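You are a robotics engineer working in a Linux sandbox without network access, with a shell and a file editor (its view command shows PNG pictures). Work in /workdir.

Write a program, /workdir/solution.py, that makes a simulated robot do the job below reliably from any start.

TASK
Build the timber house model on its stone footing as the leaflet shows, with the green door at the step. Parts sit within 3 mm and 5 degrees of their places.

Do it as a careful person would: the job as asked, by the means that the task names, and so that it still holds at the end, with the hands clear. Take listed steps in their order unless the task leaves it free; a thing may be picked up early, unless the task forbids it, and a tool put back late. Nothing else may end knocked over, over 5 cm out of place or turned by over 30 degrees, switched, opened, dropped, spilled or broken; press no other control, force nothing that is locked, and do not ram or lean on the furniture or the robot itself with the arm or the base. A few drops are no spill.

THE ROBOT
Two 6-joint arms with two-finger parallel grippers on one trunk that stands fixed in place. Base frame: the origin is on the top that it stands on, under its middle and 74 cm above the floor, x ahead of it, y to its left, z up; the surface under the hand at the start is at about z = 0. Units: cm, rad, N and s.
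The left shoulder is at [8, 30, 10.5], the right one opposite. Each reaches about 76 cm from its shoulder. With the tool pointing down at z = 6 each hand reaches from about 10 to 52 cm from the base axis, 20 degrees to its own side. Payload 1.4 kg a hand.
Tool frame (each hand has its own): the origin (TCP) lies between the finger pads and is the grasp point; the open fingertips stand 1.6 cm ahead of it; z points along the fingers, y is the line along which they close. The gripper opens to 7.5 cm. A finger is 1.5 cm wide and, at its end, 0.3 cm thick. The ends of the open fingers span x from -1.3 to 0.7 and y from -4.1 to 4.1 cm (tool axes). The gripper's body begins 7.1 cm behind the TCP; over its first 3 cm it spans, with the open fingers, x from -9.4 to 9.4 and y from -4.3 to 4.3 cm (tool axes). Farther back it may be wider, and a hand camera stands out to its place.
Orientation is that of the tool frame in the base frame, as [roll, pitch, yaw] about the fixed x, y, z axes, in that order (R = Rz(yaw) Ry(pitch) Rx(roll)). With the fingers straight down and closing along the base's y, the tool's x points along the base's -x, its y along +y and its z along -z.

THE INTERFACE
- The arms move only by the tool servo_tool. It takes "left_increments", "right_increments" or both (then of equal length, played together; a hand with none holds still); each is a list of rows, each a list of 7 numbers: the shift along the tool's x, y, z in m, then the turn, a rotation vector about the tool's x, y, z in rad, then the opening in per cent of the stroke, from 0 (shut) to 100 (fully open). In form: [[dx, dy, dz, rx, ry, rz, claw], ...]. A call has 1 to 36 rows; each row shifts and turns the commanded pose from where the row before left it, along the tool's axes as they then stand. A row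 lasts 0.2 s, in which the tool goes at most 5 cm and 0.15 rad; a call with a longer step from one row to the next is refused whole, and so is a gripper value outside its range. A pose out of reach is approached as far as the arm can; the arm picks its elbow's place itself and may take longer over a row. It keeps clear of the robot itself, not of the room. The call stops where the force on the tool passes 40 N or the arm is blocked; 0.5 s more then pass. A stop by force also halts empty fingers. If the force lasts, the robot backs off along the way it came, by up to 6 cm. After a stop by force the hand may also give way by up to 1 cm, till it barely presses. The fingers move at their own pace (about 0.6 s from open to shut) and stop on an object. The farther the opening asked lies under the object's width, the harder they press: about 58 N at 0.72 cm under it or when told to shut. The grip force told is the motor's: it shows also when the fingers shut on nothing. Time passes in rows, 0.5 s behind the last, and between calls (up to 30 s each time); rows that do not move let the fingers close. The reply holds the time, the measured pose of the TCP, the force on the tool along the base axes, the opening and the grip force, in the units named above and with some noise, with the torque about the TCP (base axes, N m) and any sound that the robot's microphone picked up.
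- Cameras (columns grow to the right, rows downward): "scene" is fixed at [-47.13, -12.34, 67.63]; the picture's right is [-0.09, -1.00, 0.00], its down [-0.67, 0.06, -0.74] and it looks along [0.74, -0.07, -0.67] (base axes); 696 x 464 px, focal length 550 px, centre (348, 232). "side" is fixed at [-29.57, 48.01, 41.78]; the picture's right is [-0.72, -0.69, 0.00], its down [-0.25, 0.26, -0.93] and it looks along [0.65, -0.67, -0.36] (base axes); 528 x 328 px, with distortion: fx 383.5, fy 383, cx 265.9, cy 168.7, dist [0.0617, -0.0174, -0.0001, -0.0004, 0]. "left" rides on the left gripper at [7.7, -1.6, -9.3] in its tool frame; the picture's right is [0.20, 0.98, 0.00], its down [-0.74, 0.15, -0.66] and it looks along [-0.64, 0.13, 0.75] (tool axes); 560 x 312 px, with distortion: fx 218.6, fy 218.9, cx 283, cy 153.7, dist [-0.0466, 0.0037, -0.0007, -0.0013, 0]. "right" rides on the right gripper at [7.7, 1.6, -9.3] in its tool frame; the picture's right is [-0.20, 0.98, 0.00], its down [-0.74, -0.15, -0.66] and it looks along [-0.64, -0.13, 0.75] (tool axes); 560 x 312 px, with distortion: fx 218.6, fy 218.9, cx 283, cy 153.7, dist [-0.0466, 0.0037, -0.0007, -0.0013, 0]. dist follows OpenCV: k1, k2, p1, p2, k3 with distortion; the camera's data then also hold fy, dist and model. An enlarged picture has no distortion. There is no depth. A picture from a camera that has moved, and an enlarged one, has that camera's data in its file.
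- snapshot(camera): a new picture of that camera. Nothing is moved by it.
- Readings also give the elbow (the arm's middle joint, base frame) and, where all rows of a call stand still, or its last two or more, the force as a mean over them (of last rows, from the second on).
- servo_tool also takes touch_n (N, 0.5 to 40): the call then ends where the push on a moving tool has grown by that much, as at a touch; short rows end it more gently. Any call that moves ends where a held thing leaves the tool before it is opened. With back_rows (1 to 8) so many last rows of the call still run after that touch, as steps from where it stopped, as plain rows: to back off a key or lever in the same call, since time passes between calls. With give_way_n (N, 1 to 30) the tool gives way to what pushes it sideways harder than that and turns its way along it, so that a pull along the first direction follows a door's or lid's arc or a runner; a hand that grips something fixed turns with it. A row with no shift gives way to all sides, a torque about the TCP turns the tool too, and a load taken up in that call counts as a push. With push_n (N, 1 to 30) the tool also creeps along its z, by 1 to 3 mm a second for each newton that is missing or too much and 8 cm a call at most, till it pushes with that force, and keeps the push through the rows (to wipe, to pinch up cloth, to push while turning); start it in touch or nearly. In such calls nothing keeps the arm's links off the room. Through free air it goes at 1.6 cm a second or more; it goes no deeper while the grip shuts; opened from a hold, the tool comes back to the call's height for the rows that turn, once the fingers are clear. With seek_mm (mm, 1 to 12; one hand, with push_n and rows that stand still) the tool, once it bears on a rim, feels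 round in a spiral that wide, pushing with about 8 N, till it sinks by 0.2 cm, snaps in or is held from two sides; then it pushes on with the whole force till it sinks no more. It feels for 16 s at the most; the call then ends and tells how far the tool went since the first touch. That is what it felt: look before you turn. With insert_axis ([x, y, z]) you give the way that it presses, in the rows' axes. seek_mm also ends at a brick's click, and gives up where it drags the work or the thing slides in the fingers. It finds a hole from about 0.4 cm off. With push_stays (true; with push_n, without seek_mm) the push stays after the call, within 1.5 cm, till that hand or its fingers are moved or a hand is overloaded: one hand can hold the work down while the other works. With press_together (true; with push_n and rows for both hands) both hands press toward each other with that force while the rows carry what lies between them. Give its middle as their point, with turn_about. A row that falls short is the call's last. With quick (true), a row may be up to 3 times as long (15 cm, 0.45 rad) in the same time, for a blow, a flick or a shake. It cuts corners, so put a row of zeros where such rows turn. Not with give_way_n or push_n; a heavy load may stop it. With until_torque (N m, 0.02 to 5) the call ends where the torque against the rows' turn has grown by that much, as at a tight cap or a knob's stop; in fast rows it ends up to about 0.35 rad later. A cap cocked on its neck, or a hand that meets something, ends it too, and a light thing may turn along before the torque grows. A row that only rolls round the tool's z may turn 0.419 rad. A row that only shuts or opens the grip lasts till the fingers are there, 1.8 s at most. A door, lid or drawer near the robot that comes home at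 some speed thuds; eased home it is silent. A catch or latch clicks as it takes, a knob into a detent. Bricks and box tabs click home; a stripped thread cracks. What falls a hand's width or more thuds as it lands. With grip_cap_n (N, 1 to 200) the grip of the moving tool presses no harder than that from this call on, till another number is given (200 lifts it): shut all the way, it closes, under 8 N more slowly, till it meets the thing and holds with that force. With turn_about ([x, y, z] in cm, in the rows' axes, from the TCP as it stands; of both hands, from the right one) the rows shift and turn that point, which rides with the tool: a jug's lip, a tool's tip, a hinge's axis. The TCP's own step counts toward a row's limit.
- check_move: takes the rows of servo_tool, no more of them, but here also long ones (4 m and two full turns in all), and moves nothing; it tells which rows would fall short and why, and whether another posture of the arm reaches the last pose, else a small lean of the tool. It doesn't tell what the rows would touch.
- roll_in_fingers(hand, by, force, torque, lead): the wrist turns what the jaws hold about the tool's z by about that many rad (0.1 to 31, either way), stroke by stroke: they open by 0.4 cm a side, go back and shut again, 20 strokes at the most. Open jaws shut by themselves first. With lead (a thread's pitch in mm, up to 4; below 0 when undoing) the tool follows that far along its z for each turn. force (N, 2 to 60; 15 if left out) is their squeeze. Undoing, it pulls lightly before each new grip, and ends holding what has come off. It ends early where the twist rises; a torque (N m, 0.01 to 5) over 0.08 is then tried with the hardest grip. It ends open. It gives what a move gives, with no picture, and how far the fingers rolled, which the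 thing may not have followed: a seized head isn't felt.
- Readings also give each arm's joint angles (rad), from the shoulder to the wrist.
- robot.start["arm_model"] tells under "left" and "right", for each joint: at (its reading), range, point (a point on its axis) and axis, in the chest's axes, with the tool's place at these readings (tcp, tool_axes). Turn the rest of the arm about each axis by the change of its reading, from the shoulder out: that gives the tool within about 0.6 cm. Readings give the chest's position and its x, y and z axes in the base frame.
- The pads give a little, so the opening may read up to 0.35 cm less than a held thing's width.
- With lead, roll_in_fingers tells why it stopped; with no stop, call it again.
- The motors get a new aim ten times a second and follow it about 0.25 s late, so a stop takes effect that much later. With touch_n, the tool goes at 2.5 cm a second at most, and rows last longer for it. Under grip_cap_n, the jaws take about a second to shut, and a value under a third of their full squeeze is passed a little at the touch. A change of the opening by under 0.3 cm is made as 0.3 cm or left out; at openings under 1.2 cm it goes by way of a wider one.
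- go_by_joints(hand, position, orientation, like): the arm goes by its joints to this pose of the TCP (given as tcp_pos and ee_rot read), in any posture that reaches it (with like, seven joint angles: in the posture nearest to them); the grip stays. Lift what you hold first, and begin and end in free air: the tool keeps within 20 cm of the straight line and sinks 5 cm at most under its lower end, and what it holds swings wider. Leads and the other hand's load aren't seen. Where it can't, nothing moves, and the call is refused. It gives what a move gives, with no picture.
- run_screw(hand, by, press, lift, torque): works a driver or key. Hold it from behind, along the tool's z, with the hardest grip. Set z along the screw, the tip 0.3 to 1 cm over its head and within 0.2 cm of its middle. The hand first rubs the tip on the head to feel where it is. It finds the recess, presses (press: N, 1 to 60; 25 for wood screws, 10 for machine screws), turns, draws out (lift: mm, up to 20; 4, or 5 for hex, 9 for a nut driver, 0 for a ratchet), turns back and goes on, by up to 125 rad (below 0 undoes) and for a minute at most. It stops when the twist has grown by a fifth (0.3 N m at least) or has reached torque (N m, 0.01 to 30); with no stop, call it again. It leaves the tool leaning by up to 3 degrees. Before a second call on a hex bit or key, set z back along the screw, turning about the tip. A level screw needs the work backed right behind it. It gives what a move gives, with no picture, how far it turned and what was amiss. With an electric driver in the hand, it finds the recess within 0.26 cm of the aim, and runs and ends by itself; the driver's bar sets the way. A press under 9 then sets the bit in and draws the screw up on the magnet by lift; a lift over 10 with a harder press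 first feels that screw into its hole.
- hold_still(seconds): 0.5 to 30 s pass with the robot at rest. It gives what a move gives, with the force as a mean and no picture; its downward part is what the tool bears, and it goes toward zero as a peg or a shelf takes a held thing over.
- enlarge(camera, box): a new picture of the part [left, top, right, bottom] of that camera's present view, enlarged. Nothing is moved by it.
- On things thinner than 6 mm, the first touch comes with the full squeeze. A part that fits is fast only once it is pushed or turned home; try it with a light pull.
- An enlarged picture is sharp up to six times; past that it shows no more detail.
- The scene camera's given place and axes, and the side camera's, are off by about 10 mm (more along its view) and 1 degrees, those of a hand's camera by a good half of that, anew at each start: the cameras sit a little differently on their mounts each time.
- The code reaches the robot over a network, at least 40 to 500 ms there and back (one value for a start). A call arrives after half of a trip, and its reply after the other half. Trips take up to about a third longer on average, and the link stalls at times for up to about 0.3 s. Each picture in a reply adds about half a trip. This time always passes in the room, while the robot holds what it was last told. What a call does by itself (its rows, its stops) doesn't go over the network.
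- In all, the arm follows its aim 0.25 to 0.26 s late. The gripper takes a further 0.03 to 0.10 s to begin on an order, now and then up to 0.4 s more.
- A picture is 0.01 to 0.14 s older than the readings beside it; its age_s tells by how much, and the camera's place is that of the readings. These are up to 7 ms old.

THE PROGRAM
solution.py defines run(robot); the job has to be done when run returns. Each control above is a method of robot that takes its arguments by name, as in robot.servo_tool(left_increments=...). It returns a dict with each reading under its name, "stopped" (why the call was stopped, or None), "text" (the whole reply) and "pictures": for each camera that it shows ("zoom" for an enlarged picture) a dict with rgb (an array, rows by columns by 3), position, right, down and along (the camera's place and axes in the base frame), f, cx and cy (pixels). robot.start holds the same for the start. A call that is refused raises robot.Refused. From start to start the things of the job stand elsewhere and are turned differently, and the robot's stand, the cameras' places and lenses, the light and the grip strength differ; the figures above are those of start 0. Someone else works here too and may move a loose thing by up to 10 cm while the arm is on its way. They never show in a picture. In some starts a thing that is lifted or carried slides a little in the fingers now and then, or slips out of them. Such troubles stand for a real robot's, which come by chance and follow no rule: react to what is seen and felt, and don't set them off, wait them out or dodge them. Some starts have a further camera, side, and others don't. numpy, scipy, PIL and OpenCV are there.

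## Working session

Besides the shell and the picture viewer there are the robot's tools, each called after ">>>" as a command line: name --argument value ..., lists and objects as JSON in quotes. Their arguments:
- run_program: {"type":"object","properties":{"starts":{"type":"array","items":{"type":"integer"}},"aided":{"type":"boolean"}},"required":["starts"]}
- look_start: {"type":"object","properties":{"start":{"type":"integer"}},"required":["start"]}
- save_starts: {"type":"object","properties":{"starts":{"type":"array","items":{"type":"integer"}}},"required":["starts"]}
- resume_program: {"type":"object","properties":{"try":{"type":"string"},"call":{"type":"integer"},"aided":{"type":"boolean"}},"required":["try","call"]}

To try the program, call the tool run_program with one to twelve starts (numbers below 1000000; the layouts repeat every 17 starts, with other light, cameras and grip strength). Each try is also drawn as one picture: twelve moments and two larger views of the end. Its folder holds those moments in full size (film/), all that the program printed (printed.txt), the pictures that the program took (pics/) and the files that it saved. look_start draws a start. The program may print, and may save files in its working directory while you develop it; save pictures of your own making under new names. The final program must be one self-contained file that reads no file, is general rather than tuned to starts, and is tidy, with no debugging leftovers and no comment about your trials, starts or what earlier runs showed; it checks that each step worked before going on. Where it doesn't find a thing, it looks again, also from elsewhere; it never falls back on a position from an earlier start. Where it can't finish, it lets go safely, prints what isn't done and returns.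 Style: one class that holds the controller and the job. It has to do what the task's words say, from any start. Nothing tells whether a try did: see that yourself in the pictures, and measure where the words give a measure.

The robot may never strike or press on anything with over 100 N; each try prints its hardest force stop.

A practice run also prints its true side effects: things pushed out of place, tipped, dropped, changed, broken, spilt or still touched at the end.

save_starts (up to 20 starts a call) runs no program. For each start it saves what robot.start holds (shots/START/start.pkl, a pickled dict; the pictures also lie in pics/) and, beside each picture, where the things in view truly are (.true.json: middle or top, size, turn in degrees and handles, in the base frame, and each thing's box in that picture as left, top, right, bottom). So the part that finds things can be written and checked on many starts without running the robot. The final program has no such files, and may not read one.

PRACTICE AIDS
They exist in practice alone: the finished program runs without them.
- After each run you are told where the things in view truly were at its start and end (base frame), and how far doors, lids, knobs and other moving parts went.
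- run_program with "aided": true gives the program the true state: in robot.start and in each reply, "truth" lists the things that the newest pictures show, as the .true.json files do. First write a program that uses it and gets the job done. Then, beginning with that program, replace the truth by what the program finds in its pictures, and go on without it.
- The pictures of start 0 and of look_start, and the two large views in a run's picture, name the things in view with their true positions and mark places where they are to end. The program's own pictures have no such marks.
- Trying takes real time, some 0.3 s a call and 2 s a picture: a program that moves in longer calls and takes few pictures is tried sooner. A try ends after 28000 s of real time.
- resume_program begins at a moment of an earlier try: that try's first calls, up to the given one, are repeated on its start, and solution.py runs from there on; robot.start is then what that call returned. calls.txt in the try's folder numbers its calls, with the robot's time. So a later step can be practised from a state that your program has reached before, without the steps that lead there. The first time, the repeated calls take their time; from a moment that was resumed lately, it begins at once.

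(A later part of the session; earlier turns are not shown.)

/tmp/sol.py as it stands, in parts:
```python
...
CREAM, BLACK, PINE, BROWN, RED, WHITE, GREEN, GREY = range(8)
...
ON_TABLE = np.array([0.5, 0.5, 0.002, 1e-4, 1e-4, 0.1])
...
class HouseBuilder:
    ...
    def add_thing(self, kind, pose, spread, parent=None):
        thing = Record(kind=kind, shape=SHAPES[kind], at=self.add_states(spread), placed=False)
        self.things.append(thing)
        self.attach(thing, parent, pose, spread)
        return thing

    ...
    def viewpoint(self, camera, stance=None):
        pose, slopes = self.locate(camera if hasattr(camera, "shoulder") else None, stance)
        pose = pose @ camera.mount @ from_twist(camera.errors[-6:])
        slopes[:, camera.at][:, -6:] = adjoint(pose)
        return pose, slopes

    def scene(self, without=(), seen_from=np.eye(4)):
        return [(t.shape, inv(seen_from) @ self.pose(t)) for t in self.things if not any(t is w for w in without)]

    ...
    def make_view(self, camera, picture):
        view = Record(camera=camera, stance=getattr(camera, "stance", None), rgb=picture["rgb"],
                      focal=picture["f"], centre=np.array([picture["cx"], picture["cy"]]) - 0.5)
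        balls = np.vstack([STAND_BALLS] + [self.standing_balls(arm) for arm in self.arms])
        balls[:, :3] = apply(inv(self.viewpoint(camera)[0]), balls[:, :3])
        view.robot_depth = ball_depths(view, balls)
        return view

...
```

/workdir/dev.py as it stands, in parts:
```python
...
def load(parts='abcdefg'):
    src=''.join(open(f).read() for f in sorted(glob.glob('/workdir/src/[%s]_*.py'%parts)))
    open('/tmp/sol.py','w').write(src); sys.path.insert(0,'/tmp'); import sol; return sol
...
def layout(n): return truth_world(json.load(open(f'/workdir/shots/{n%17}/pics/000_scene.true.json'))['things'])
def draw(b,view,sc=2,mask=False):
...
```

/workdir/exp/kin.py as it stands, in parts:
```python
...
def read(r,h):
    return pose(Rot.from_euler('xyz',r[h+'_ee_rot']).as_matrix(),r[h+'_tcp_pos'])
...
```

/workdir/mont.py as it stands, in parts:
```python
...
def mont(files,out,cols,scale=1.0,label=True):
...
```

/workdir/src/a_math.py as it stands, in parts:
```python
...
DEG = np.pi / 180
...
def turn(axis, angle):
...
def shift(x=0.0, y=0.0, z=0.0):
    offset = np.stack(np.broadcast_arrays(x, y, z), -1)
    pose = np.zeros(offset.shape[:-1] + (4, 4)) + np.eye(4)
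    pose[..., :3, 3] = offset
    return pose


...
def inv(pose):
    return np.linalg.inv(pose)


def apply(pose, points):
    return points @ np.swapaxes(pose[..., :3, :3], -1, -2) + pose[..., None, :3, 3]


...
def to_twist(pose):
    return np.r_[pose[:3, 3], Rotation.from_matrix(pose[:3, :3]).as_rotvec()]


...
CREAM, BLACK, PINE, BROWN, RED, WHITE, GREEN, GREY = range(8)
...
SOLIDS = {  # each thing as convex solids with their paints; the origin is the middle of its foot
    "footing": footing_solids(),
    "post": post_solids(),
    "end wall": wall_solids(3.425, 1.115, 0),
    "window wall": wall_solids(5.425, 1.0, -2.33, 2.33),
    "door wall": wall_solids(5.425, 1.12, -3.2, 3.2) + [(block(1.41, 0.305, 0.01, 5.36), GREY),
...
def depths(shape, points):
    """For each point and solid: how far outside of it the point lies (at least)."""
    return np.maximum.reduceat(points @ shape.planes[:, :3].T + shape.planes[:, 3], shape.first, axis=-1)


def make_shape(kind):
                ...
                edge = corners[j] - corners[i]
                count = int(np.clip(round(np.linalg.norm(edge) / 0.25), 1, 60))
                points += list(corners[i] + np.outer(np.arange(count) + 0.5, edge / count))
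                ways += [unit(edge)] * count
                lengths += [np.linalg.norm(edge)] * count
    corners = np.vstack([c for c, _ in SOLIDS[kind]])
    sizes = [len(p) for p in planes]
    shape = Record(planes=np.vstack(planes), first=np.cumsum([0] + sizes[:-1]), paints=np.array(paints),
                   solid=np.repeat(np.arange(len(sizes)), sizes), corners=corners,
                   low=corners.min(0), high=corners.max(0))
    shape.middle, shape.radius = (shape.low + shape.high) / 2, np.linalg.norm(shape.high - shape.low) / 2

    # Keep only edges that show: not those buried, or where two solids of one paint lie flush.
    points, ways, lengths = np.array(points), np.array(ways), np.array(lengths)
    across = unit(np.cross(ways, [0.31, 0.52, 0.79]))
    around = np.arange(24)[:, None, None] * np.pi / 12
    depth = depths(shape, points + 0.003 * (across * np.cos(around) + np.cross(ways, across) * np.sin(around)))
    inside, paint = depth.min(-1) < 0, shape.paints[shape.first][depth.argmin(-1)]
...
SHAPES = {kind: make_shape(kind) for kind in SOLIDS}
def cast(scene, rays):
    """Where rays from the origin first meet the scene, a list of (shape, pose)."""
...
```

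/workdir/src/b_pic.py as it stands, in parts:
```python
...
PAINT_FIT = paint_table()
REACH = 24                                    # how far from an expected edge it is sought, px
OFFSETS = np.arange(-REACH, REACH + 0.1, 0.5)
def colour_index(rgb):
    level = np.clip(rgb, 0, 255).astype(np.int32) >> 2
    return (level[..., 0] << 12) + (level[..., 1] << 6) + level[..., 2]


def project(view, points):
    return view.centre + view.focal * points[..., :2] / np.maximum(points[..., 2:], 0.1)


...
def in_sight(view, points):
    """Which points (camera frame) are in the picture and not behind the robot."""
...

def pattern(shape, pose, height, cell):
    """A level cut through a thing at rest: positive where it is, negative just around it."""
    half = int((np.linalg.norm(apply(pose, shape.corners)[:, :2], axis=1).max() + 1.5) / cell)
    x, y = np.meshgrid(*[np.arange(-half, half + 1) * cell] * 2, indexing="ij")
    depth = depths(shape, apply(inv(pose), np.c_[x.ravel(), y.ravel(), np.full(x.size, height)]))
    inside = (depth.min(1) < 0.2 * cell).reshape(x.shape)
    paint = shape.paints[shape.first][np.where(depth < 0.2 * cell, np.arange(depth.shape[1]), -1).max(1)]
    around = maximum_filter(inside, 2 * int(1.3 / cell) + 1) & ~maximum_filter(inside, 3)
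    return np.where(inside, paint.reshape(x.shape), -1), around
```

```bash
cd /workdir && cat >> dev.py <<'EOF'
def start_of(n): return pickle.load(open(f'/workdir/shots/{n}/start.pkl','rb'))
def new_log(run,tags=None):
    L=pickle.load(open(f'/workdir/runs/{run}/log.pkl','rb')); n=int(run.split('start')[1])
    b=HouseBuilder(Record(start=start_of(n))); V=[]
    for e in L:
        if tags and not tags(e): continue
        for a,s in zip(b.arms,e['stances']): a.stance=Record(**s)
        V.append(b.make_view(b.cameras[e['cam']],dict(rgb=e['rgb'],f=e['focal'],cx=e['centre'][0]+.5,cy=e['centre'][1]+.5))); V[-1].tag=e['cam'][0]+e['tag']
    return b,V,n
EOF
python - <<'EOF'
from dev import *
for run in ('013_start18','013_start17'):
    b,V,n=new_log(run,lambda e:e['tag'].endswith('.0'))
    for k,T in layout(n): b.add_thing(k,T,ON_TABLE)
    ims=[]
    for v in V:
        im=draw(b,v,1,True); cv2.putText(im,v.tag,(5,15),0,.5,(0,255,255)); ims.append(im)
    mont(ims,f'v/s{n}.png',3)
EOF
```

```text
(no output)
```

View /workdir/v/s18.png

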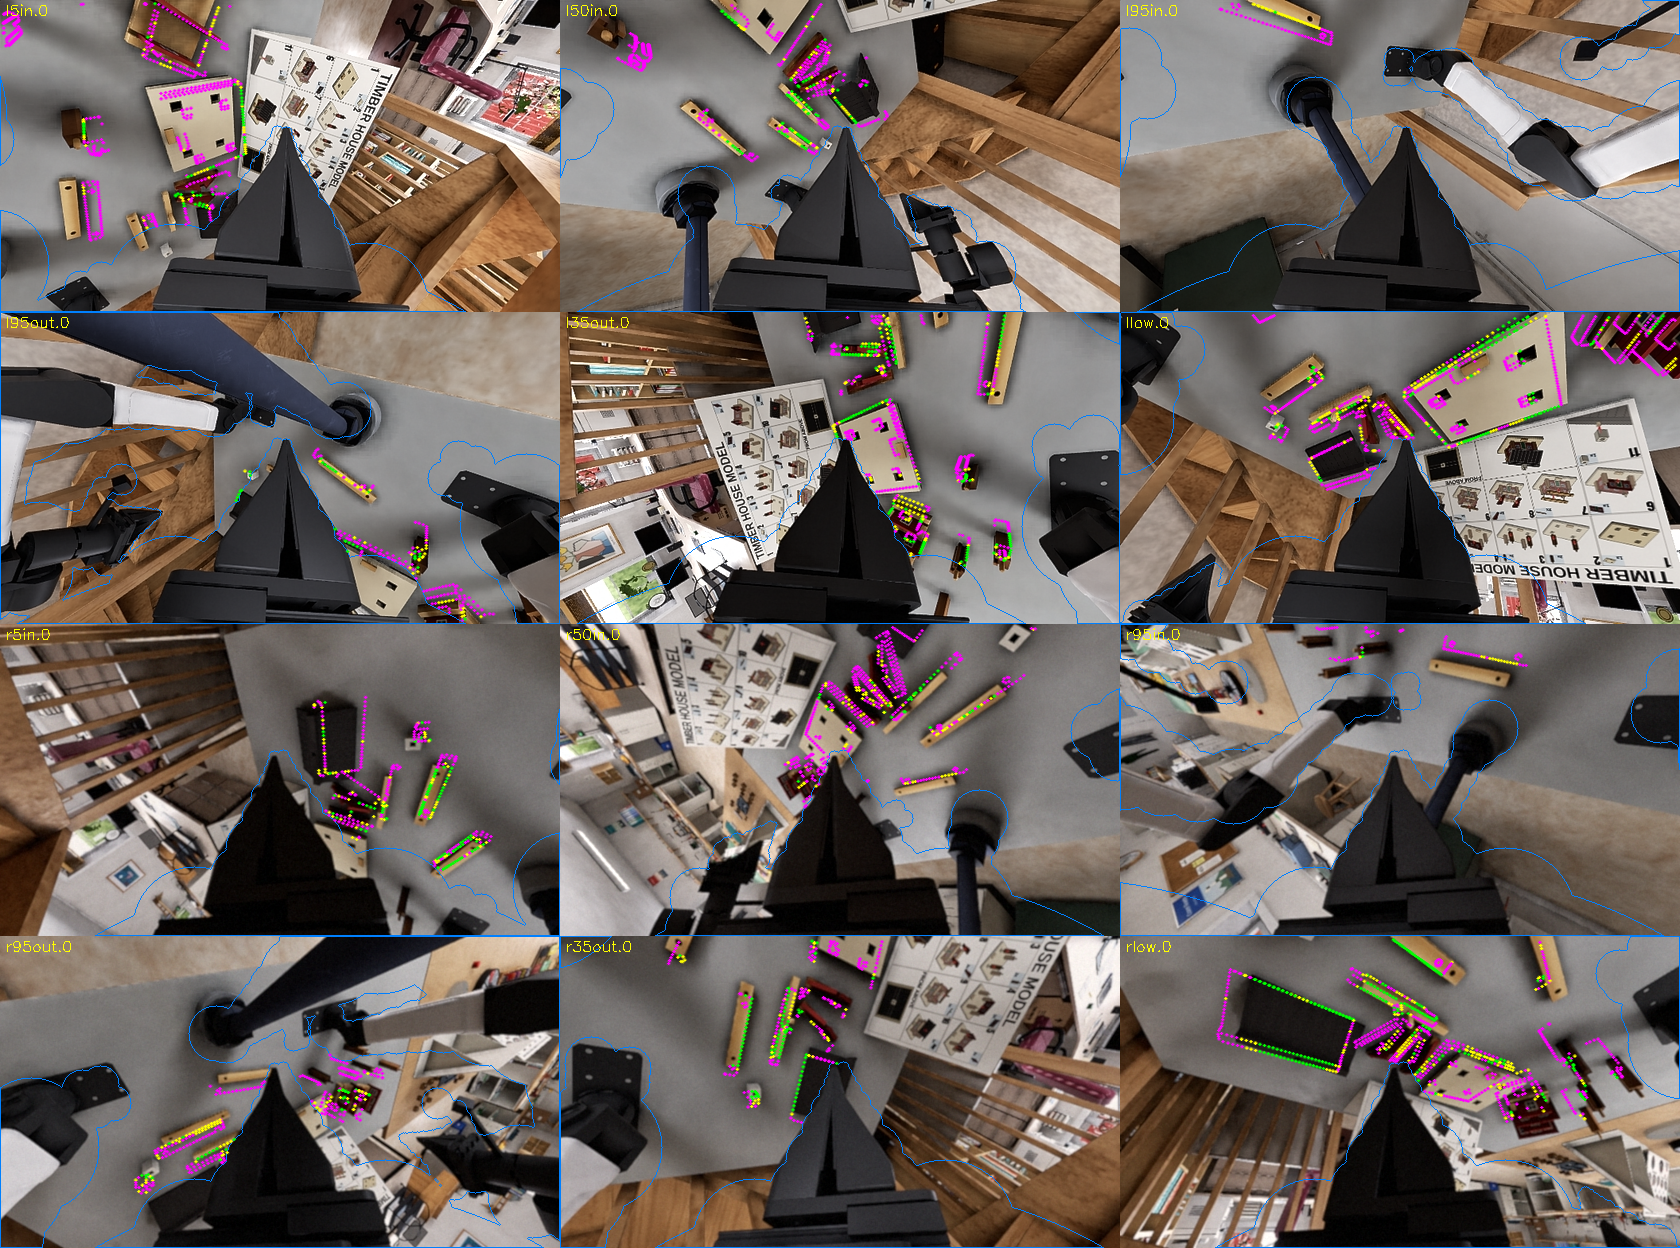

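View /workdir/v/s17.png

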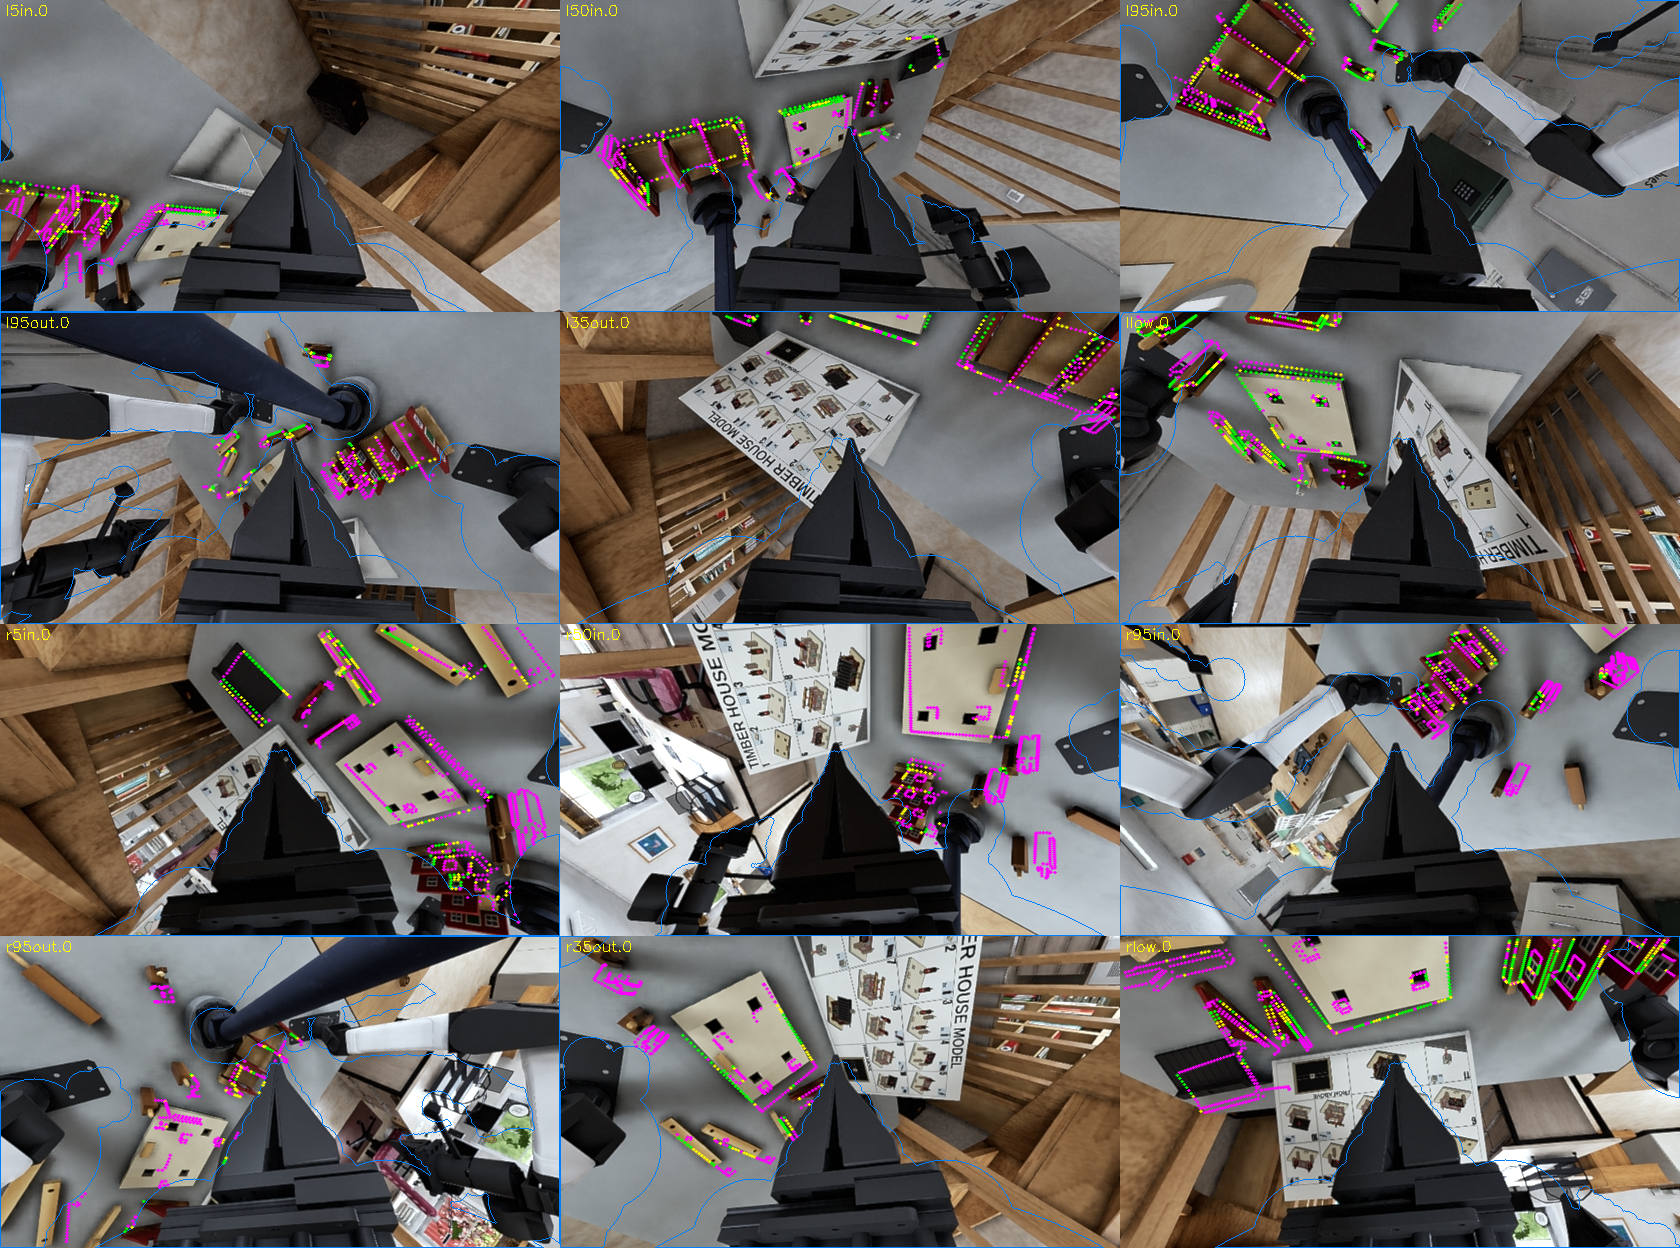

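```bash
cd /workdir && python - <<'EOF'
s=open('src/b_pic.py').read()
i=s.index('def pattern(')
s=s[:i]+'''def paint_evidence(view, paint, scene):
    """A picture from -0.5 (not this paint) to 0.5; zero where the scene (camera frame) is known."""
    fits = PAINT_FIT[colour_index(view.rgb)]
    if paint == WHITE:  # white is told from the grey table by its brightness alone
        brightness = view.rgb.mean(-1) + 1
        table = np.median(np.append(brightness[(fits[..., GREY] > 0.3) & (view.robot_depth > 900)], 120))
        share = np.sqrt(fits[..., GREY]) * np.clip(0.3 + 1.5 * np.log(brightness / table), 0, 1)
    else:
        share = np.sqrt(fits[..., paint] / (fits.sum(-1) - fits[..., WHITE] + 0.02))
    evidence = (share - 0.5).astype(np.float32)
    for shape, pose in scene:
        for corners in shape.solids:
            corners = apply(pose, corners)
            if corners[:, 2].min() > 1:
                cv2.fillConvexPoly(evidence, cv2.convexHull(project(view, corners).round().astype(np.int32)), 0)
    return evidence


def level_cuts(shape, rest, cell):
    """Level cuts through a thing at rest as (height, paint, kernel): positive in that paint, negative around it."""
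    corners = apply(rest, shape.corners)
    half = int((np.linalg.norm(corners[:, :2], axis=1).max() + 2) / cell)
    y, x = np.mgrid[-half:half + 1, -half:half + 1].reshape(2, -1) * cell
    cuts = []
    for height in np.linspace(0.2, 0.97, 4) * corners[:, 2].max():
        inside = depths(shape, apply(inv(rest), np.c_[x, y, np.full(len(x), height)])) < 0.3 * cell
        paints = shape.paints[shape.first][np.where(inside, np.arange(inside.shape[1]), 0).max(1)]
        for paint in set(paints[inside.any(1)]) - {GREY}:
            area = ((paints == paint) & inside.any(1)).reshape(2 * half + 1, -1)
            around = maximum_filter(area, 9) & ~maximum_filter(area, 3)
            weight = min(area.sum() * cell ** 2, 4)
            cuts.append((height, paint, weight * (area / area.sum() - around / around.sum())))
    total = sum(kernel.clip(0).sum() for _, _, kernel in cuts)
    return [(height, paint, (kernel / total).astype(np.float32)) for height, paint, kernel in cuts]
'''
open('src/b_pic.py','w').write(s)
s=open('src/a_math.py').read()
s=s.replace("corners=corners,\n                   low=","corners=corners,\n                   solids=[c for c, _ in SOLIDS[kind]], low=")
open('src/a_math.py','w').write(s)
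EOF
cat > src/e_find.py <<'EOF'

    # ------------------------------------------------------------ finding the parts

    def candidates(self, kind, views, rests, count, near=(25, 0), reach=65, without=()):
        """The likeliest (score, pose) of a kind of thing by its paints, within a square on the table."""
        shape = SHAPES[kind]
        cell = max(0.4, shape.radius / 22)
        xs, ys = (middle + np.arange(-reach, reach, cell) for middle in near)
        ground = np.stack(np.meshgrid(xs, ys), -1)
        poses = [self.viewpoint(view.camera, view.stance)[0] for view in views]
        evidence, found = {}, []
        for rest in rests:
            layers = []
            for height, paint, kernel in level_cuts(shape, rest, cell):
                if paint not in evidence:
                    evidence[paint] = [paint_evidence(view, paint, self.scene(without, pose))
                                       for view, pose in zip(views, poses)]
                cells = np.insert(ground, 2, height, axis=2).astype(np.float32)
                total, weight = 0, 0.7
                for view, pose, picture in zip(views, poses, evidence[paint]):
                    points = cv2.transform(cells, inv(pose)[:3])
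                    seen = cv2.remap(picture, project(view, points).astype(np.float32), None, cv2.INTER_LINEAR)
                    seen *= in_sight(view, points)
                    total, weight = total + seen, weight + (seen != 0)
                layers.append(((total / weight).astype(np.float32), kernel))
            best, best_yaw = np.full(ground.shape[:2], -1.0), np.zeros(ground.shape[:2])
            for yaw in np.linspace(0, 2 * np.pi, int(np.clip(2.2 * len(kernel), 24, 90)), endpoint=False):
                spin = cv2.getRotationMatrix2D((len(kernel) // 2,) * 2, -yaw / DEG, 1)
                score = sum(cv2.filter2D(layer, -1, cv2.warpAffine(kernel, spin, kernel.shape),
                                         borderType=cv2.BORDER_CONSTANT) for layer, kernel in layers)
                best_yaw[score > best] = yaw
                best = np.maximum(best, score)
            rows, columns = np.nonzero((best == maximum_filter(best, 9)) & (best > 0.1))
            found += [(best[r, c], shift(xs[c], ys[r]) @ turn(2, best_yaw[r, c]) @ rest) for r, c in zip(rows, columns)]
        return sorted(found, key=lambda candidate: -candidate[0])[:count]
EOF
cat > /tmp/t1.py <<'EOF'
from dev import *
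for run in sorted(glob.glob('runs/013*')):
    b,V,n=new_log(run[5:],lambda e:e['tag'].endswith('.0'))
    for c in set(b.cameras)-{'left','right'}:
        V.append(b.make_view(b.cameras[c],b.robot.start['pictures'][c])); V[-1].tag=c
    F=[T for k,T in layout(n) if k=='footing'][0]
    t=time.time()
    for v in V:
        c=b.candidates('footing',[v],[np.eye(4)],2)
        print(n,v.tag,*['%.2f %s'%(s,(to_twist(inv(F)@T)*[1,1,1,1,1,1/DEG])[[0,1,5]].round(1)) for s,T in c])
    print(time.time()-t)
EOF
cd /workdir && PYTHONPATH=. python /tmp/t1.py
```

```text
Traceback (most recent call last):
  File "/tmp/t1.py", line 1, in <module>
    from dev import *
  File "/workdir/dev.py", line 3, in <module>
    sys.path.insert(0,'/workdir'); from mont import mont
                                   ^^^^^^^^^^^^^^^^^^^^^
  File "/workdir/mont.py", line 1, in <module>
    import sys,cv2,numpy as np
ModuleNotFoundError: No module named 'cv2'
```

```bash
cd /workdir && echo $PYTHONPATH; cat > py <<'EOF'
#!/bin/bash
cd /workdir; PYTHONPATH=$PYTHONPATH:/workdir OMP_NUM_THREADS=1 OPENBLAS_NUM_THREADS=1 exec python "$@"
EOF
chmod +x py; ./py /tmp/t1.py
```

```text
17 l5in.0
17 l50in.0 0.11 [ -27.6  -10.  -112. ] 0.10 [ 46.9  14.3 164. ]
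17 l95in.0 0.11 [  3.2 -39.3 -68. ] 0.11 [ -1.3 -33.1 124. ]
17 l95out.0 0.11 [ 14.6 -36.6 -44. ] 0.11 [-29.4   2.2 -92. ]
17 l35out.0 0.10 [-5.4 43.8 72. ]
17 llow.0 0.10 [ -10.3   49.6 -120. ]
17 r5in.0 0.14 [  42.7   13.8 -176. ] 0.13 [19.5  0.4 -4. ]
17 r50in.0 0.13 [-33.2  -3.3  -0. ] 0.10 [-29.6  32.6 140. ]
17 r95in.0 0.12 [-54.9  29.  136. ] 0.12 [-32.8  -3.7 176. ]
17 r95out.0 0.13 [-33.1  -2.4 148. ] 0.11 [-38.2   0.9 152. ]
17 r35out.0
17 rlow.0 0.14 [39.5  9.5 12. ]
17 side 0.15 [ -28.9   -2.  -120. ] 0.14 [  41.8   13.  -164. ]
17 scene 0.11 [  5.3 -33.7 128. ] 0.10 [  1.6 -28.4 -56. ]
21.42025089263916
18 l5in.0
18 l50in.0 0.14 [33.5  0.7  4. ] 0.12 [51.1 27.7 24. ]
18 l95in.0 0.13 [ 63.  -43.6 152. ] 0.13 [ 14.5 -40.3 -96. ]
18 l95out.0 0.11 [ 63.8 -30.8 176. ] 0.11 [  15.1  -40.4 -112. ]
18 l35out.0 0.10 [ -3.7  11.1 112. ]
18 llow.0 0.13 [37.3 -2.6 -4. ] 0.11 [ 43.2  -2.1 176. ]
18 r5in.0 0.14 [36.7  3.3 -4. ]
18 r50in.0 0.12 [17.5 -5.9 -8. ] 0.12 [13.4 -5.4 12. ]
18 r95in.0 0.13 [ 11.3 -36.4 156. ] 0.12 [  13.   -43.1 -112. ]
18 r95out.0 0.13 [  15.4  -37.4 -172. ] 0.13 [ 11.9 -37.1 156. ]
18 r35out.0 0.12 [19.9 -5.5 -4. ] 0.11 [25.7 -6.1 -8. ]
18 rlow.0 0.15 [35.3  1.1 -8. ] 0.12 [14.1 -4.9 12. ]
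18 side 0.13 [  55.   -8. -164.] 0.13 [  49.5   -9.8 -164. ]
18 scene 0.14 [-16.7 -28.2  -4. ] 0.13 [  1.4  20.  -96. ]
23.759758949279785
31 l5in.0
31 l50in.0 0.12 [ -30.    -9.3 -116. ] 0.11 [ 51.8   3.7 152. ]
31 l95in.0 0.13 [-12.7 -27.2 -60. ] 0.12 [ -1.3 -42.8 -72. ]
31 l95out.0 0.12 [-29.3  -2.3 100. ] 0.12 [  8.9 -39.  -48. ]
31 l35out.0 0.10 [-4.3 42.  68. ]
31 llow.0 0.10 [  -7.8   48.8 -128. ]
31 r5in.0 0.13 [ 42.6  12.3 -92. ] 0.13 [  47.2   12.  -120. ]
31 r50in.0 0.13 [-35.9  -4.2   8. ] 0.11 [-29.3  32.5 136. ]
31 r95in.0 0.13 [-54.9  29.9 140. ] 0.13 [-51.9  27.7 144. ]
31 r95out.0 0.13 [-48.7  37.3 112. ] 0.12 [-29.9  -3.5 140. ]
31 r35out.0
31 rlow.0 0.13 [  40.    11.9 -112. ] 0.13 [ 44.1  11.2 -96. ]
31 side 0.13 [ -9.4 -27.7 -60. ] 0.12 [ -29.9   -5.6 -156. ]
31 scene 0.14 [ -30.8   -3.3 -132. ] 0.14 [-43.8  20.6 124. ]
26.61662721633911
32 l5in.0 0.10 [-23.2   2.9  74. ]
32 l50in.0 0.11 [ -0.9 -42.8  82. ] 0.11 [41.3  2.3  6. ]
32 l95in.0 0.12 [ 40.7 -36.9 166. ] 0.12 [ -0.3 -42.2 -90. ]
32 l95out.0 0.11 [40.1  0.6 58. ] 0.11 [ 48.3 -26.4  10. ]
32 l35out.0
32 llow.0 0.12 [ 24.3 -10.   86. ] 0.11 [ 24.3 -15.3 -18. ]
32 r5in.0 0.11 [18.4 -4.7  6. ] 0.11 [26.7 -4.7 18. ]
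32 r50in.0 0.11 [  -0.9  -41.  -126. ]
32 r95in.0 0.12 [ -43.1  -35.8 -166. ] 0.12 [  -0.9  -40.5 -110. ]
32 r95out.0 0.12 [-51.3 -25.2 178. ] 0.12 [-56.6 -24.6 178. ]
32 r35out.0 0.11 [ 23.1 -14.7 -14. ]
32 rlow.0
32 side 0.12 [  0.3 -36.9 170. ] 0.12 [ -7.3 -35.2 166. ]
32 scene 0.12 [  40.7    2.3 -178. ] 0.12 [ 23.7 -15.3 -22. ]
23.65203595161438
```

```bash
cd /workdir && python - <<'EOF'
s=open('src/b_pic.py').read()
i=s.index('def level_cuts(')
s=s[:i]+'''def level_cuts(shape, rest, cell):
    """Level cuts through a thing at rest as (height, paint, kernel): positive in that paint, negative around it."""
    half = int((np.linalg.norm(apply(rest, shape.corners)[:, :2], axis=1).max() + 2) / cell)
    size = 2 * half + 1
    y, x = (np.mgrid[:3 * size, :3 * size].reshape(2, -1) - 1.5 * size + 0.5) * cell / 3
    top = cast([(shape, shift(z=-900) @ rest)], np.c_[x, y, np.full(len(x), -900)] / 900)
    cuts = []
    for paint in set(top.paint) - {-1, GREY}:
        heights = np.hstack([apply(rest, corners)[:, 2] for corners, own in shape.solids if own == paint])
        for height in np.linspace(heights.max() - 0.3, heights.min() + 0.3, min(1 + int(np.ptp(heights) / 2.2), 4)):
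            area = ((top.paint == paint) & (top.depth < 900 - height)).reshape(size, 3, size, 3).mean((1, 3))
            if area.any():
                around = maximum_filter(area > 0, 2 * int(1.5 / cell) + 3) & ~maximum_filter(area > 0.4, 3)
                weight = min(np.sqrt(area.sum()) * cell, 6)
                cuts.append((height, paint, weight * (area / area.sum() - around / around.sum())))
    total = sum(kernel.clip(0).sum() for _, _, kernel in cuts)
    return [(height, paint, (kernel / total).astype(np.float32)) for height, paint, kernel in cuts]
'''
s=s.replace("for corners in shape.solids:","for corners, _ in shape.solids:")
open('src/b_pic.py','w').write(s)
s=open('src/a_math.py').read()
s=s.replace("solids=[c for c, _ in SOLIDS[kind]]","solids=SOLIDS[kind]")
open('src/a_math.py','w').write(s)
s=open('src/e_find.py').read()
s=s.replace("shape.radius / 22","shape.radius / 18").replace("int(np.clip(2.2 * len(kernel), 24, 90))","4 * int(3 + min(shape.radius, 9))")
open('src/e_find.py','w').write(s)
EOF
./py /tmp/t1.py
```

```text
17 l5in.0
17 l50in.0 0.11 [ 2.4 -0.9  2.5]
17 l95in.0
17 l95out.0
17 l35out.0
17 llow.0 0.20 [1.4 0.2 2.5] 0.11 [  7.8  -2.9 -57.5]
17 r5in.0 0.21 [ 1.2  2.8 -5. ] 0.14 [  6.5  -0.2 -50. ]
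17 r50in.0 0.20 [-1.5  1.5  2.5]
17 r95in.0
17 r95out.0 0.20 [-1.9 -3.6 -5. ]
17 r35out.0 0.23 [-2.1  0.  -5. ] 0.13 [  2.3  -1.9 -50. ]
17 rlow.0 0.11 [-32.4  49.4 -72.5] 0.11 [ -0.1  -0.2 175. ]
17 side 0.17 [ 1.4  0.2 -5. ] 0.11 [ -30.    -4.7 -147.5]
17 scene
4.700189590454102
18 l5in.0 0.21 [-1.4 -2.2 -6. ]
18 l50in.0 0.11 [49.  11.9 84. ] 0.11 [ 25.5 -13.7  -6. ]
18 l95in.0 0.13 [ 27.8 -53.5 136.5]
18 l95out.0
18 l35out.0 0.18 [-0.6 -0.9 -6. ] 0.11 [  4.1   2.2 174. ]
18 llow.0 0.20 [-1.2 -0.1 -6. ] 0.12 [47.9  8.4 84. ]
18 r5in.0 0.11 [ 20.5 -12.5  -6. ] 0.10 [ 32.  -12.9   1.5]
18 r50in.0 0.11 [ 29.7 -14.1   1.5] 0.11 [ 19.7 -13.8  -6. ]
18 r95in.0
18 r95out.0
18 r35out.0 0.11 [ 31.2 -14.3  -6. ]
18 rlow.0 0.12 [  0.2  -0.2 -51. ] 0.11 [-9.7  0.8 39. ]
18 side 0.15 [ 0.3  0.5 -6. ] 0.12 [-41.2 -52.1 174. ]
18 scene 0.16 [ 0.5  1.9 -6. ] 0.13 [-4.8 -0.4 54. ]
5.247495174407959
31 l5in.0
31 l50in.0 0.12 [ 3.7 -1.4 -1.5] 0.11 [ 0.4  0.6 36. ]
31 l95in.0 0.10 [-13.2 -26.9 -54. ]
31 l95out.0
31 l35out.0
31 llow.0 0.19 [ 2.   0.9 -1.5] 0.11 [ 24.7  44.  -54. ]
31 r5in.0 0.19 [ 0.7  2.6 -1.5] 0.14 [  6.    0.3 -46.5]
31 r50in.0 0.20 [-1.3  3.  -1.5] 0.11 [-29.   -3.9 156. ]
31 r95in.0
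31 r95out.0 0.14 [-6.3  0.2 36. ] 0.14 [-2.   1.5 -1.5]
31 r35out.0 0.23 [ 1.1  2.1 -1.5] 0.10 [14.7 -9.3 13.5]
31 rlow.0 0.19 [-0.3  2.8 -1.5] 0.11 [-34.8  56.5 103.5]
31 side 0.10 [-6.7 -1.8 28.5]
31 scene 0.18 [-1.3 -0.6 -1.5] 0.10 [-22.7 -67.5 111. ]
5.7986900806427
32 l5in.0 0.18 [ 2.2 -0.8 -0. ] 0.14 [-2.8 -2.9 52.5]
32 l50in.0 0.22 [ 1.5 -2.2 -0. ]
32 l95in.0
32 l95out.0 0.12 [48.8 13.5 -0. ]
32 l35out.0 0.23 [ 0.8 -0.1 -0. ]
32 llow.0 0.18 [ 2.2 -0.1 -0. ] 0.13 [-2.1 -2.2 37.5]
32 r5in.0 0.18 [ 0.1 -1.5 -0. ] 0.10 [ 13.7 -13.7  -0. ]
32 r50in.0 0.19 [ 0.8 -0.8 -0. ]
32 r95in.0
32 r95out.0
32 r35out.0 0.20 [ 0.8 -1.5 -0. ]
32 rlow.0 0.18 [ 0.8 -0.8 -0. ]
32 side 0.15 [-0.6 -0.8 -0. ] 0.14 [  3.7  -1.5 -30. ]
32 scene 0.19 [ 2.2 -2.2 -0. ] 0.11 [ -27.1    0.6 -105. ]
4.79546856880188
```

```bash
cd /workdir && cat > /tmp/t2.py <<'EOF'
from dev import *
b,V,n=new_log('013_start18',lambda e:e['tag'].endswith('.0'))
for h,p,k in level_cuts(SHAPES['footing'],np.eye(4),.7): print(h,p,k.clip(0).sum())
ims=[]
for v in (V[0],V[6],V[10]):
    ims.append(v.rgb[...,::-1].copy())
    for p in (CREAM,BLACK,PINE,BROWN,RED,WHITE):
        e=paint_evidence(v,p,[]); im=cv2.cvtColor(((e+.5)*255).astype(np.uint8),cv2.COLOR_GRAY2BGR); cv2.putText(im,str(p),(5,25),0,1,(0,255,255)); ims.append(im)
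ims=[ims[i*7+j] for j in range(7) for i in range(3)]
mont(ims,'v/m.png',3,.75)
EOF
./py /tmp/t2.py
```

```text
2.2 0 0.4833411
1.0 1 0.33833873
2.6700000000000004 2 0.17832018
```

View /workdir/v/m.png

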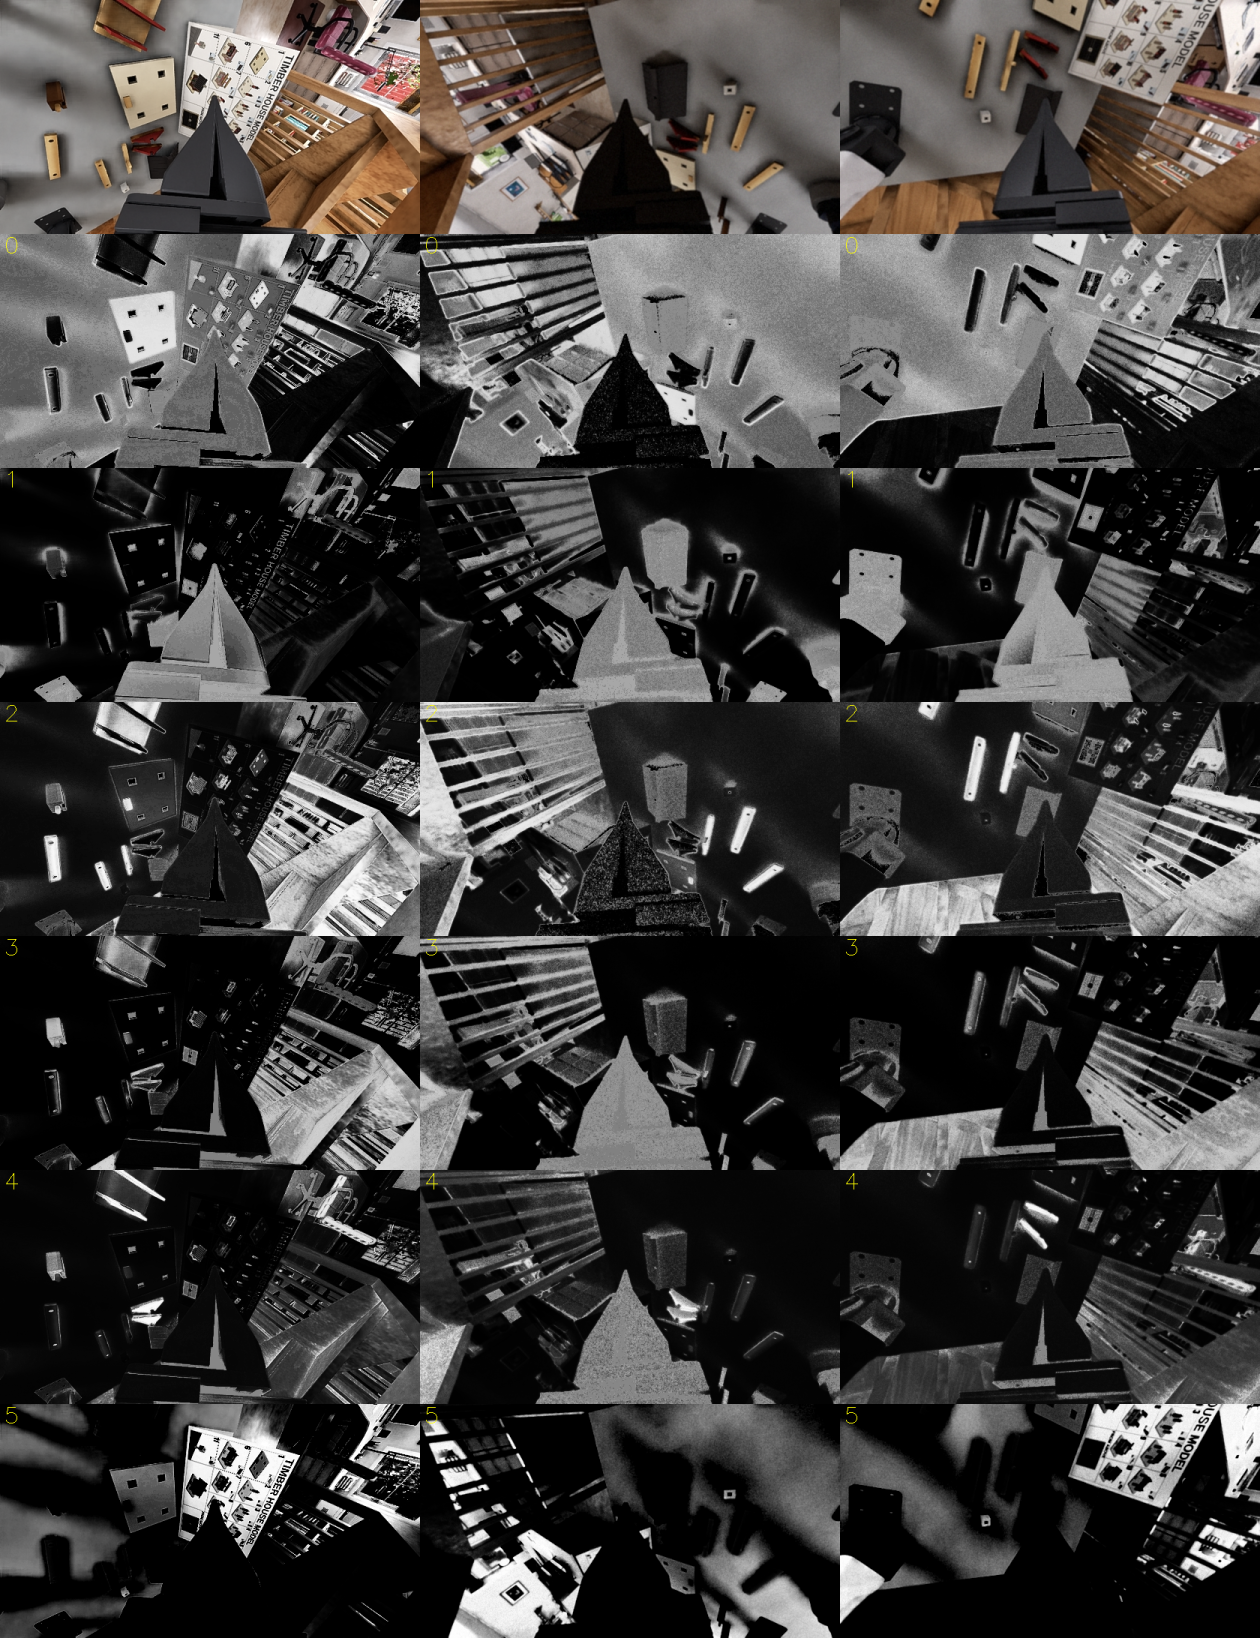

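```bash
cd /workdir && python - <<'EOF'
s=open('src/b_pic.py').read()
i=s.index("    fits = PAINT_FIT[colour_index(view.rgb)]"); j=s.index("    evidence = (share")
s=s[:i]+'''    grey = (PAINT_FIT[colour_index(view.rgb), GREY] > 0.5) & (view.rgb.min(-1) > 60) & (view.robot_depth > 900)
    table = np.median(np.vstack([view.rgb[grey], [120] * 3]), axis=0)
    index = colour_index(view.rgb * (table.mean() / table))
    if paint == WHITE:  # white is told from the grey table by its brightness alone
        share = np.sqrt(PAINT_FIT[index, GREY]) * np.clip(0.3 + 1.5 * np.log(view.rgb.mean(-1) / table.mean() + 0.01), 0, 1)
    else:
        share = PAINT_SHARE[index, paint]
'''+s[j:]
s=s.replace("REACH = 24 ","PAINT_SHARE = PAINT_FIT ** 2 / (0.7 * PAINT_FIT ** 2 + 0.01 + (PAINT_FIT ** 2 @ [0.3, 0.3, 0.3, 0.3, 0.3, 0, 0, 1])[:, None])\nREACH = 24 ")
open('src/b_pic.py','w').write(s)
EOF
./py /tmp/t1.py | cut -c1-70 | paste - - 
```

```text
17 l5in.0 0.12 [-0.6 47.2 17.5] 0.11 [  4.5  52.3 100. ]	17 l50in.0 0.14 [ 2.4 -0.9  2.5] 0.11 [ -27.2   -8.  -102.5]
17 l95in.0 0.11 [ -6.7 -52.5  77.5] 0.11 [-31.1  -5.6 167.5]	17 l95out.0 0.10 [-25.5  -5.6 167.5] 0.10 [  13.3  -20.7 -162.5]
17 l35out.0 0.12 [-40.1  43.  152.5]	17 llow.0 0.28 [1.4 0.2 2.5] 0.13 [  -1.8   56.4 -125. ]
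17 r5in.0 0.30 [ 1.6  2.2 -5. ] 0.13 [  43.8   13.3 -177.5]	17 r50in.0 0.29 [-0.5  1.4 -5. ] 0.13 [-34.   53.6 -65. ]
17 r95in.0 0.15 [ -90.2   21.5 -110. ] 0.12 [ -32.5   -3.9 -177.5]	17 r95out.0 0.29 [-1.9 -3.6 -5. ] 0.13 [ -27.6   46.  -117.5]
17 r35out.0 0.34 [-2.1  0.  -5. ]	17 rlow.0 0.15 [-0.7 -0.6 -5. ] 0.14 [-32.   47.9 -72.5]
17 side 0.26 [0.4 0.3 2.5] 0.15 [-18.3 -50.9  85. ]	17 scene 0.15 [-16.4  46.  160. ] 0.12 [-21.8  48.  -12.5]
4.551491022109985	18 l5in.0 0.33 [-1.4 -2.2 -6. ] 0.12 [-11.5  -2.6 -96. ]
18 l50in.0 0.13 [ 21.2 -13.2  -6. ] 0.13 [  6.2 -53.4  -6. ]	18 l95in.0 0.17 [ 27.8 -53.5 136.5] 0.12 [ 64.7 -44.5 151.5]
18 l95out.0 0.12 [ 55.1 -33.4   1.5] 0.11 [ 14.9 -52.2  84. ]	18 l35out.0 0.30 [-0.6 -0.9 -6. ] 0.11 [  17.5   27.5 -111. ]
18 llow.0 0.35 [-1.2 -0.1 -6. ] 0.13 [36.7 -2.6 -6. ]	18 r5in.0 0.15 [38.8  3.6 84. ] 0.12 [ 21.3 -12.5  -6. ]
18 r50in.0 0.16 [  0.5   2.6 114. ] 0.16 [-6.1  1.1  1.5]	18 r95in.0 0.13 [-44.1 -59.    1.5] 0.13 [ 12.9 -36.9 174. ]
18 r95out.0 0.13 [ 11.5 -36.7 151.5] 0.11 [  6.6 -21.8   9. ]	18 r35out.0 0.14 [22.  -5.4 -6. ] 0.13 [ 28.4  -6.1 -13.5]
18 rlow.0 0.20 [-4.6  1.7 -6. ] 0.19 [ -0.5  -0.2 -43.5]	18 side 0.24 [ 0.3  0.5 -6. ] 0.16 [-41.2 -52.1 174. ]
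18 scene 0.14 [ 0.5  1.9 -6. ] 0.14 [ 14.9 -45.7   1.5]	4.480803966522217
31 l5in.0 0.11 [ 1.5  4.1 96. ] 0.11 [   2.    49.6 -144. ]	31 l50in.0 0.17 [ 3.7 -1.4 -1.5] 0.11 [-30.   -9.9 -99. ]
31 l95in.0 0.13 [-13.2 -26.9 -54. ] 0.11 [-36.5  -5.8 156. ]	31 l95out.0 0.11 [-26.1  -8.  148.5] 0.11 [22.8 -3.4 -1.5]
31 l35out.0 0.11 [-39.2  45.4  -1.5] 0.10 [-45.2  46.3 -91.5]	31 llow.0 0.27 [1.6 1.5 6. ] 0.13 [ 24.7  44.  -54. ]
31 r5in.0 0.28 [ 0.7  2.6 -1.5] 0.13 [ 43.   10.3 148.5]	31 r50in.0 0.30 [-1.3  3.  -1.5] 0.13 [-36.3  57.2 -61.5]
31 r95in.0 0.11 [-32.   -3.4 126. ] 0.11 [-50.1  25.1 133.5]	31 r95out.0 0.20 [-2.   1.5 -1.5] 0.19 [-6.3  0.2 36. ]
31 r35out.0 0.34 [ 1.1  2.1 -1.5] 0.12 [   9.3   27.4 -151.5]	31 rlow.0 0.28 [-0.3  2.8 -1.5] 0.14 [-34.8  56.5 103.5]
31 side 0.15 [-45.5 -49.5 171. ] 0.14 [-3.  -4.5 -1.5]	31 scene 0.25 [-1.9 -1.  -1.5] 0.15 [-21.6 -54.3  66. ]
4.412043571472168	32 l5in.0 0.25 [ 2.2 -0.8 -0. ] 0.11 [  -9.9   -0.8 -105. ]
32 l50in.0 0.35 [ 1.5 -2.2 -0. ] 0.11 [ -9.2 -59.5 -90. ]	32 l95in.0 0.16 [ 33.  -58.8 180. ] 0.12 [ 40.9 -65.3 157.5]
32 l95out.0 0.11 [ 11.5 -19.4  52.5] 0.10 [52.4  2.8 90. ]	32 l35out.0 0.34 [ 0.8 -0.1 -0. ] 0.14 [  0.8   5.6 180. ]
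32 llow.0 0.28 [ 2.2 -0.8 -0. ] 0.14 [-41.5  32.9 105. ]	32 r5in.0 0.28 [ 0.8 -1.5 -0. ] 0.11 [ 23.  -14.4  -0. ]
32 r50in.0 0.30 [ 0.8 -0.8 -0. ] 0.13 [  5.1 -54.5   7.5]	32 r95in.0 0.15 [-46.5 -55.2  -0. ] 0.13 [-40.  -55.9  22.5]
32 r95out.0 0.14 [-51.5 -28.   -0. ] 0.10 [ 11.5 -54.5  -0. ]	32 r35out.0 0.34 [ 0.8 -1.5 -0. ] 0.11 [-34.3  42.2 120. ]
32 rlow.0 0.29 [ 0.8 -0.8 -0. ] 0.16 [ 15.8  37.2 -90. ]	32 side 0.26 [-0.6 -0.8 -0. ] 0.16 [-15.7 -55.2 172.5]
32 scene 0.26 [ 1.5 -1.5 -0. ] 0.14 [-5.6 40.7 90. ]	4.723241567611694
```

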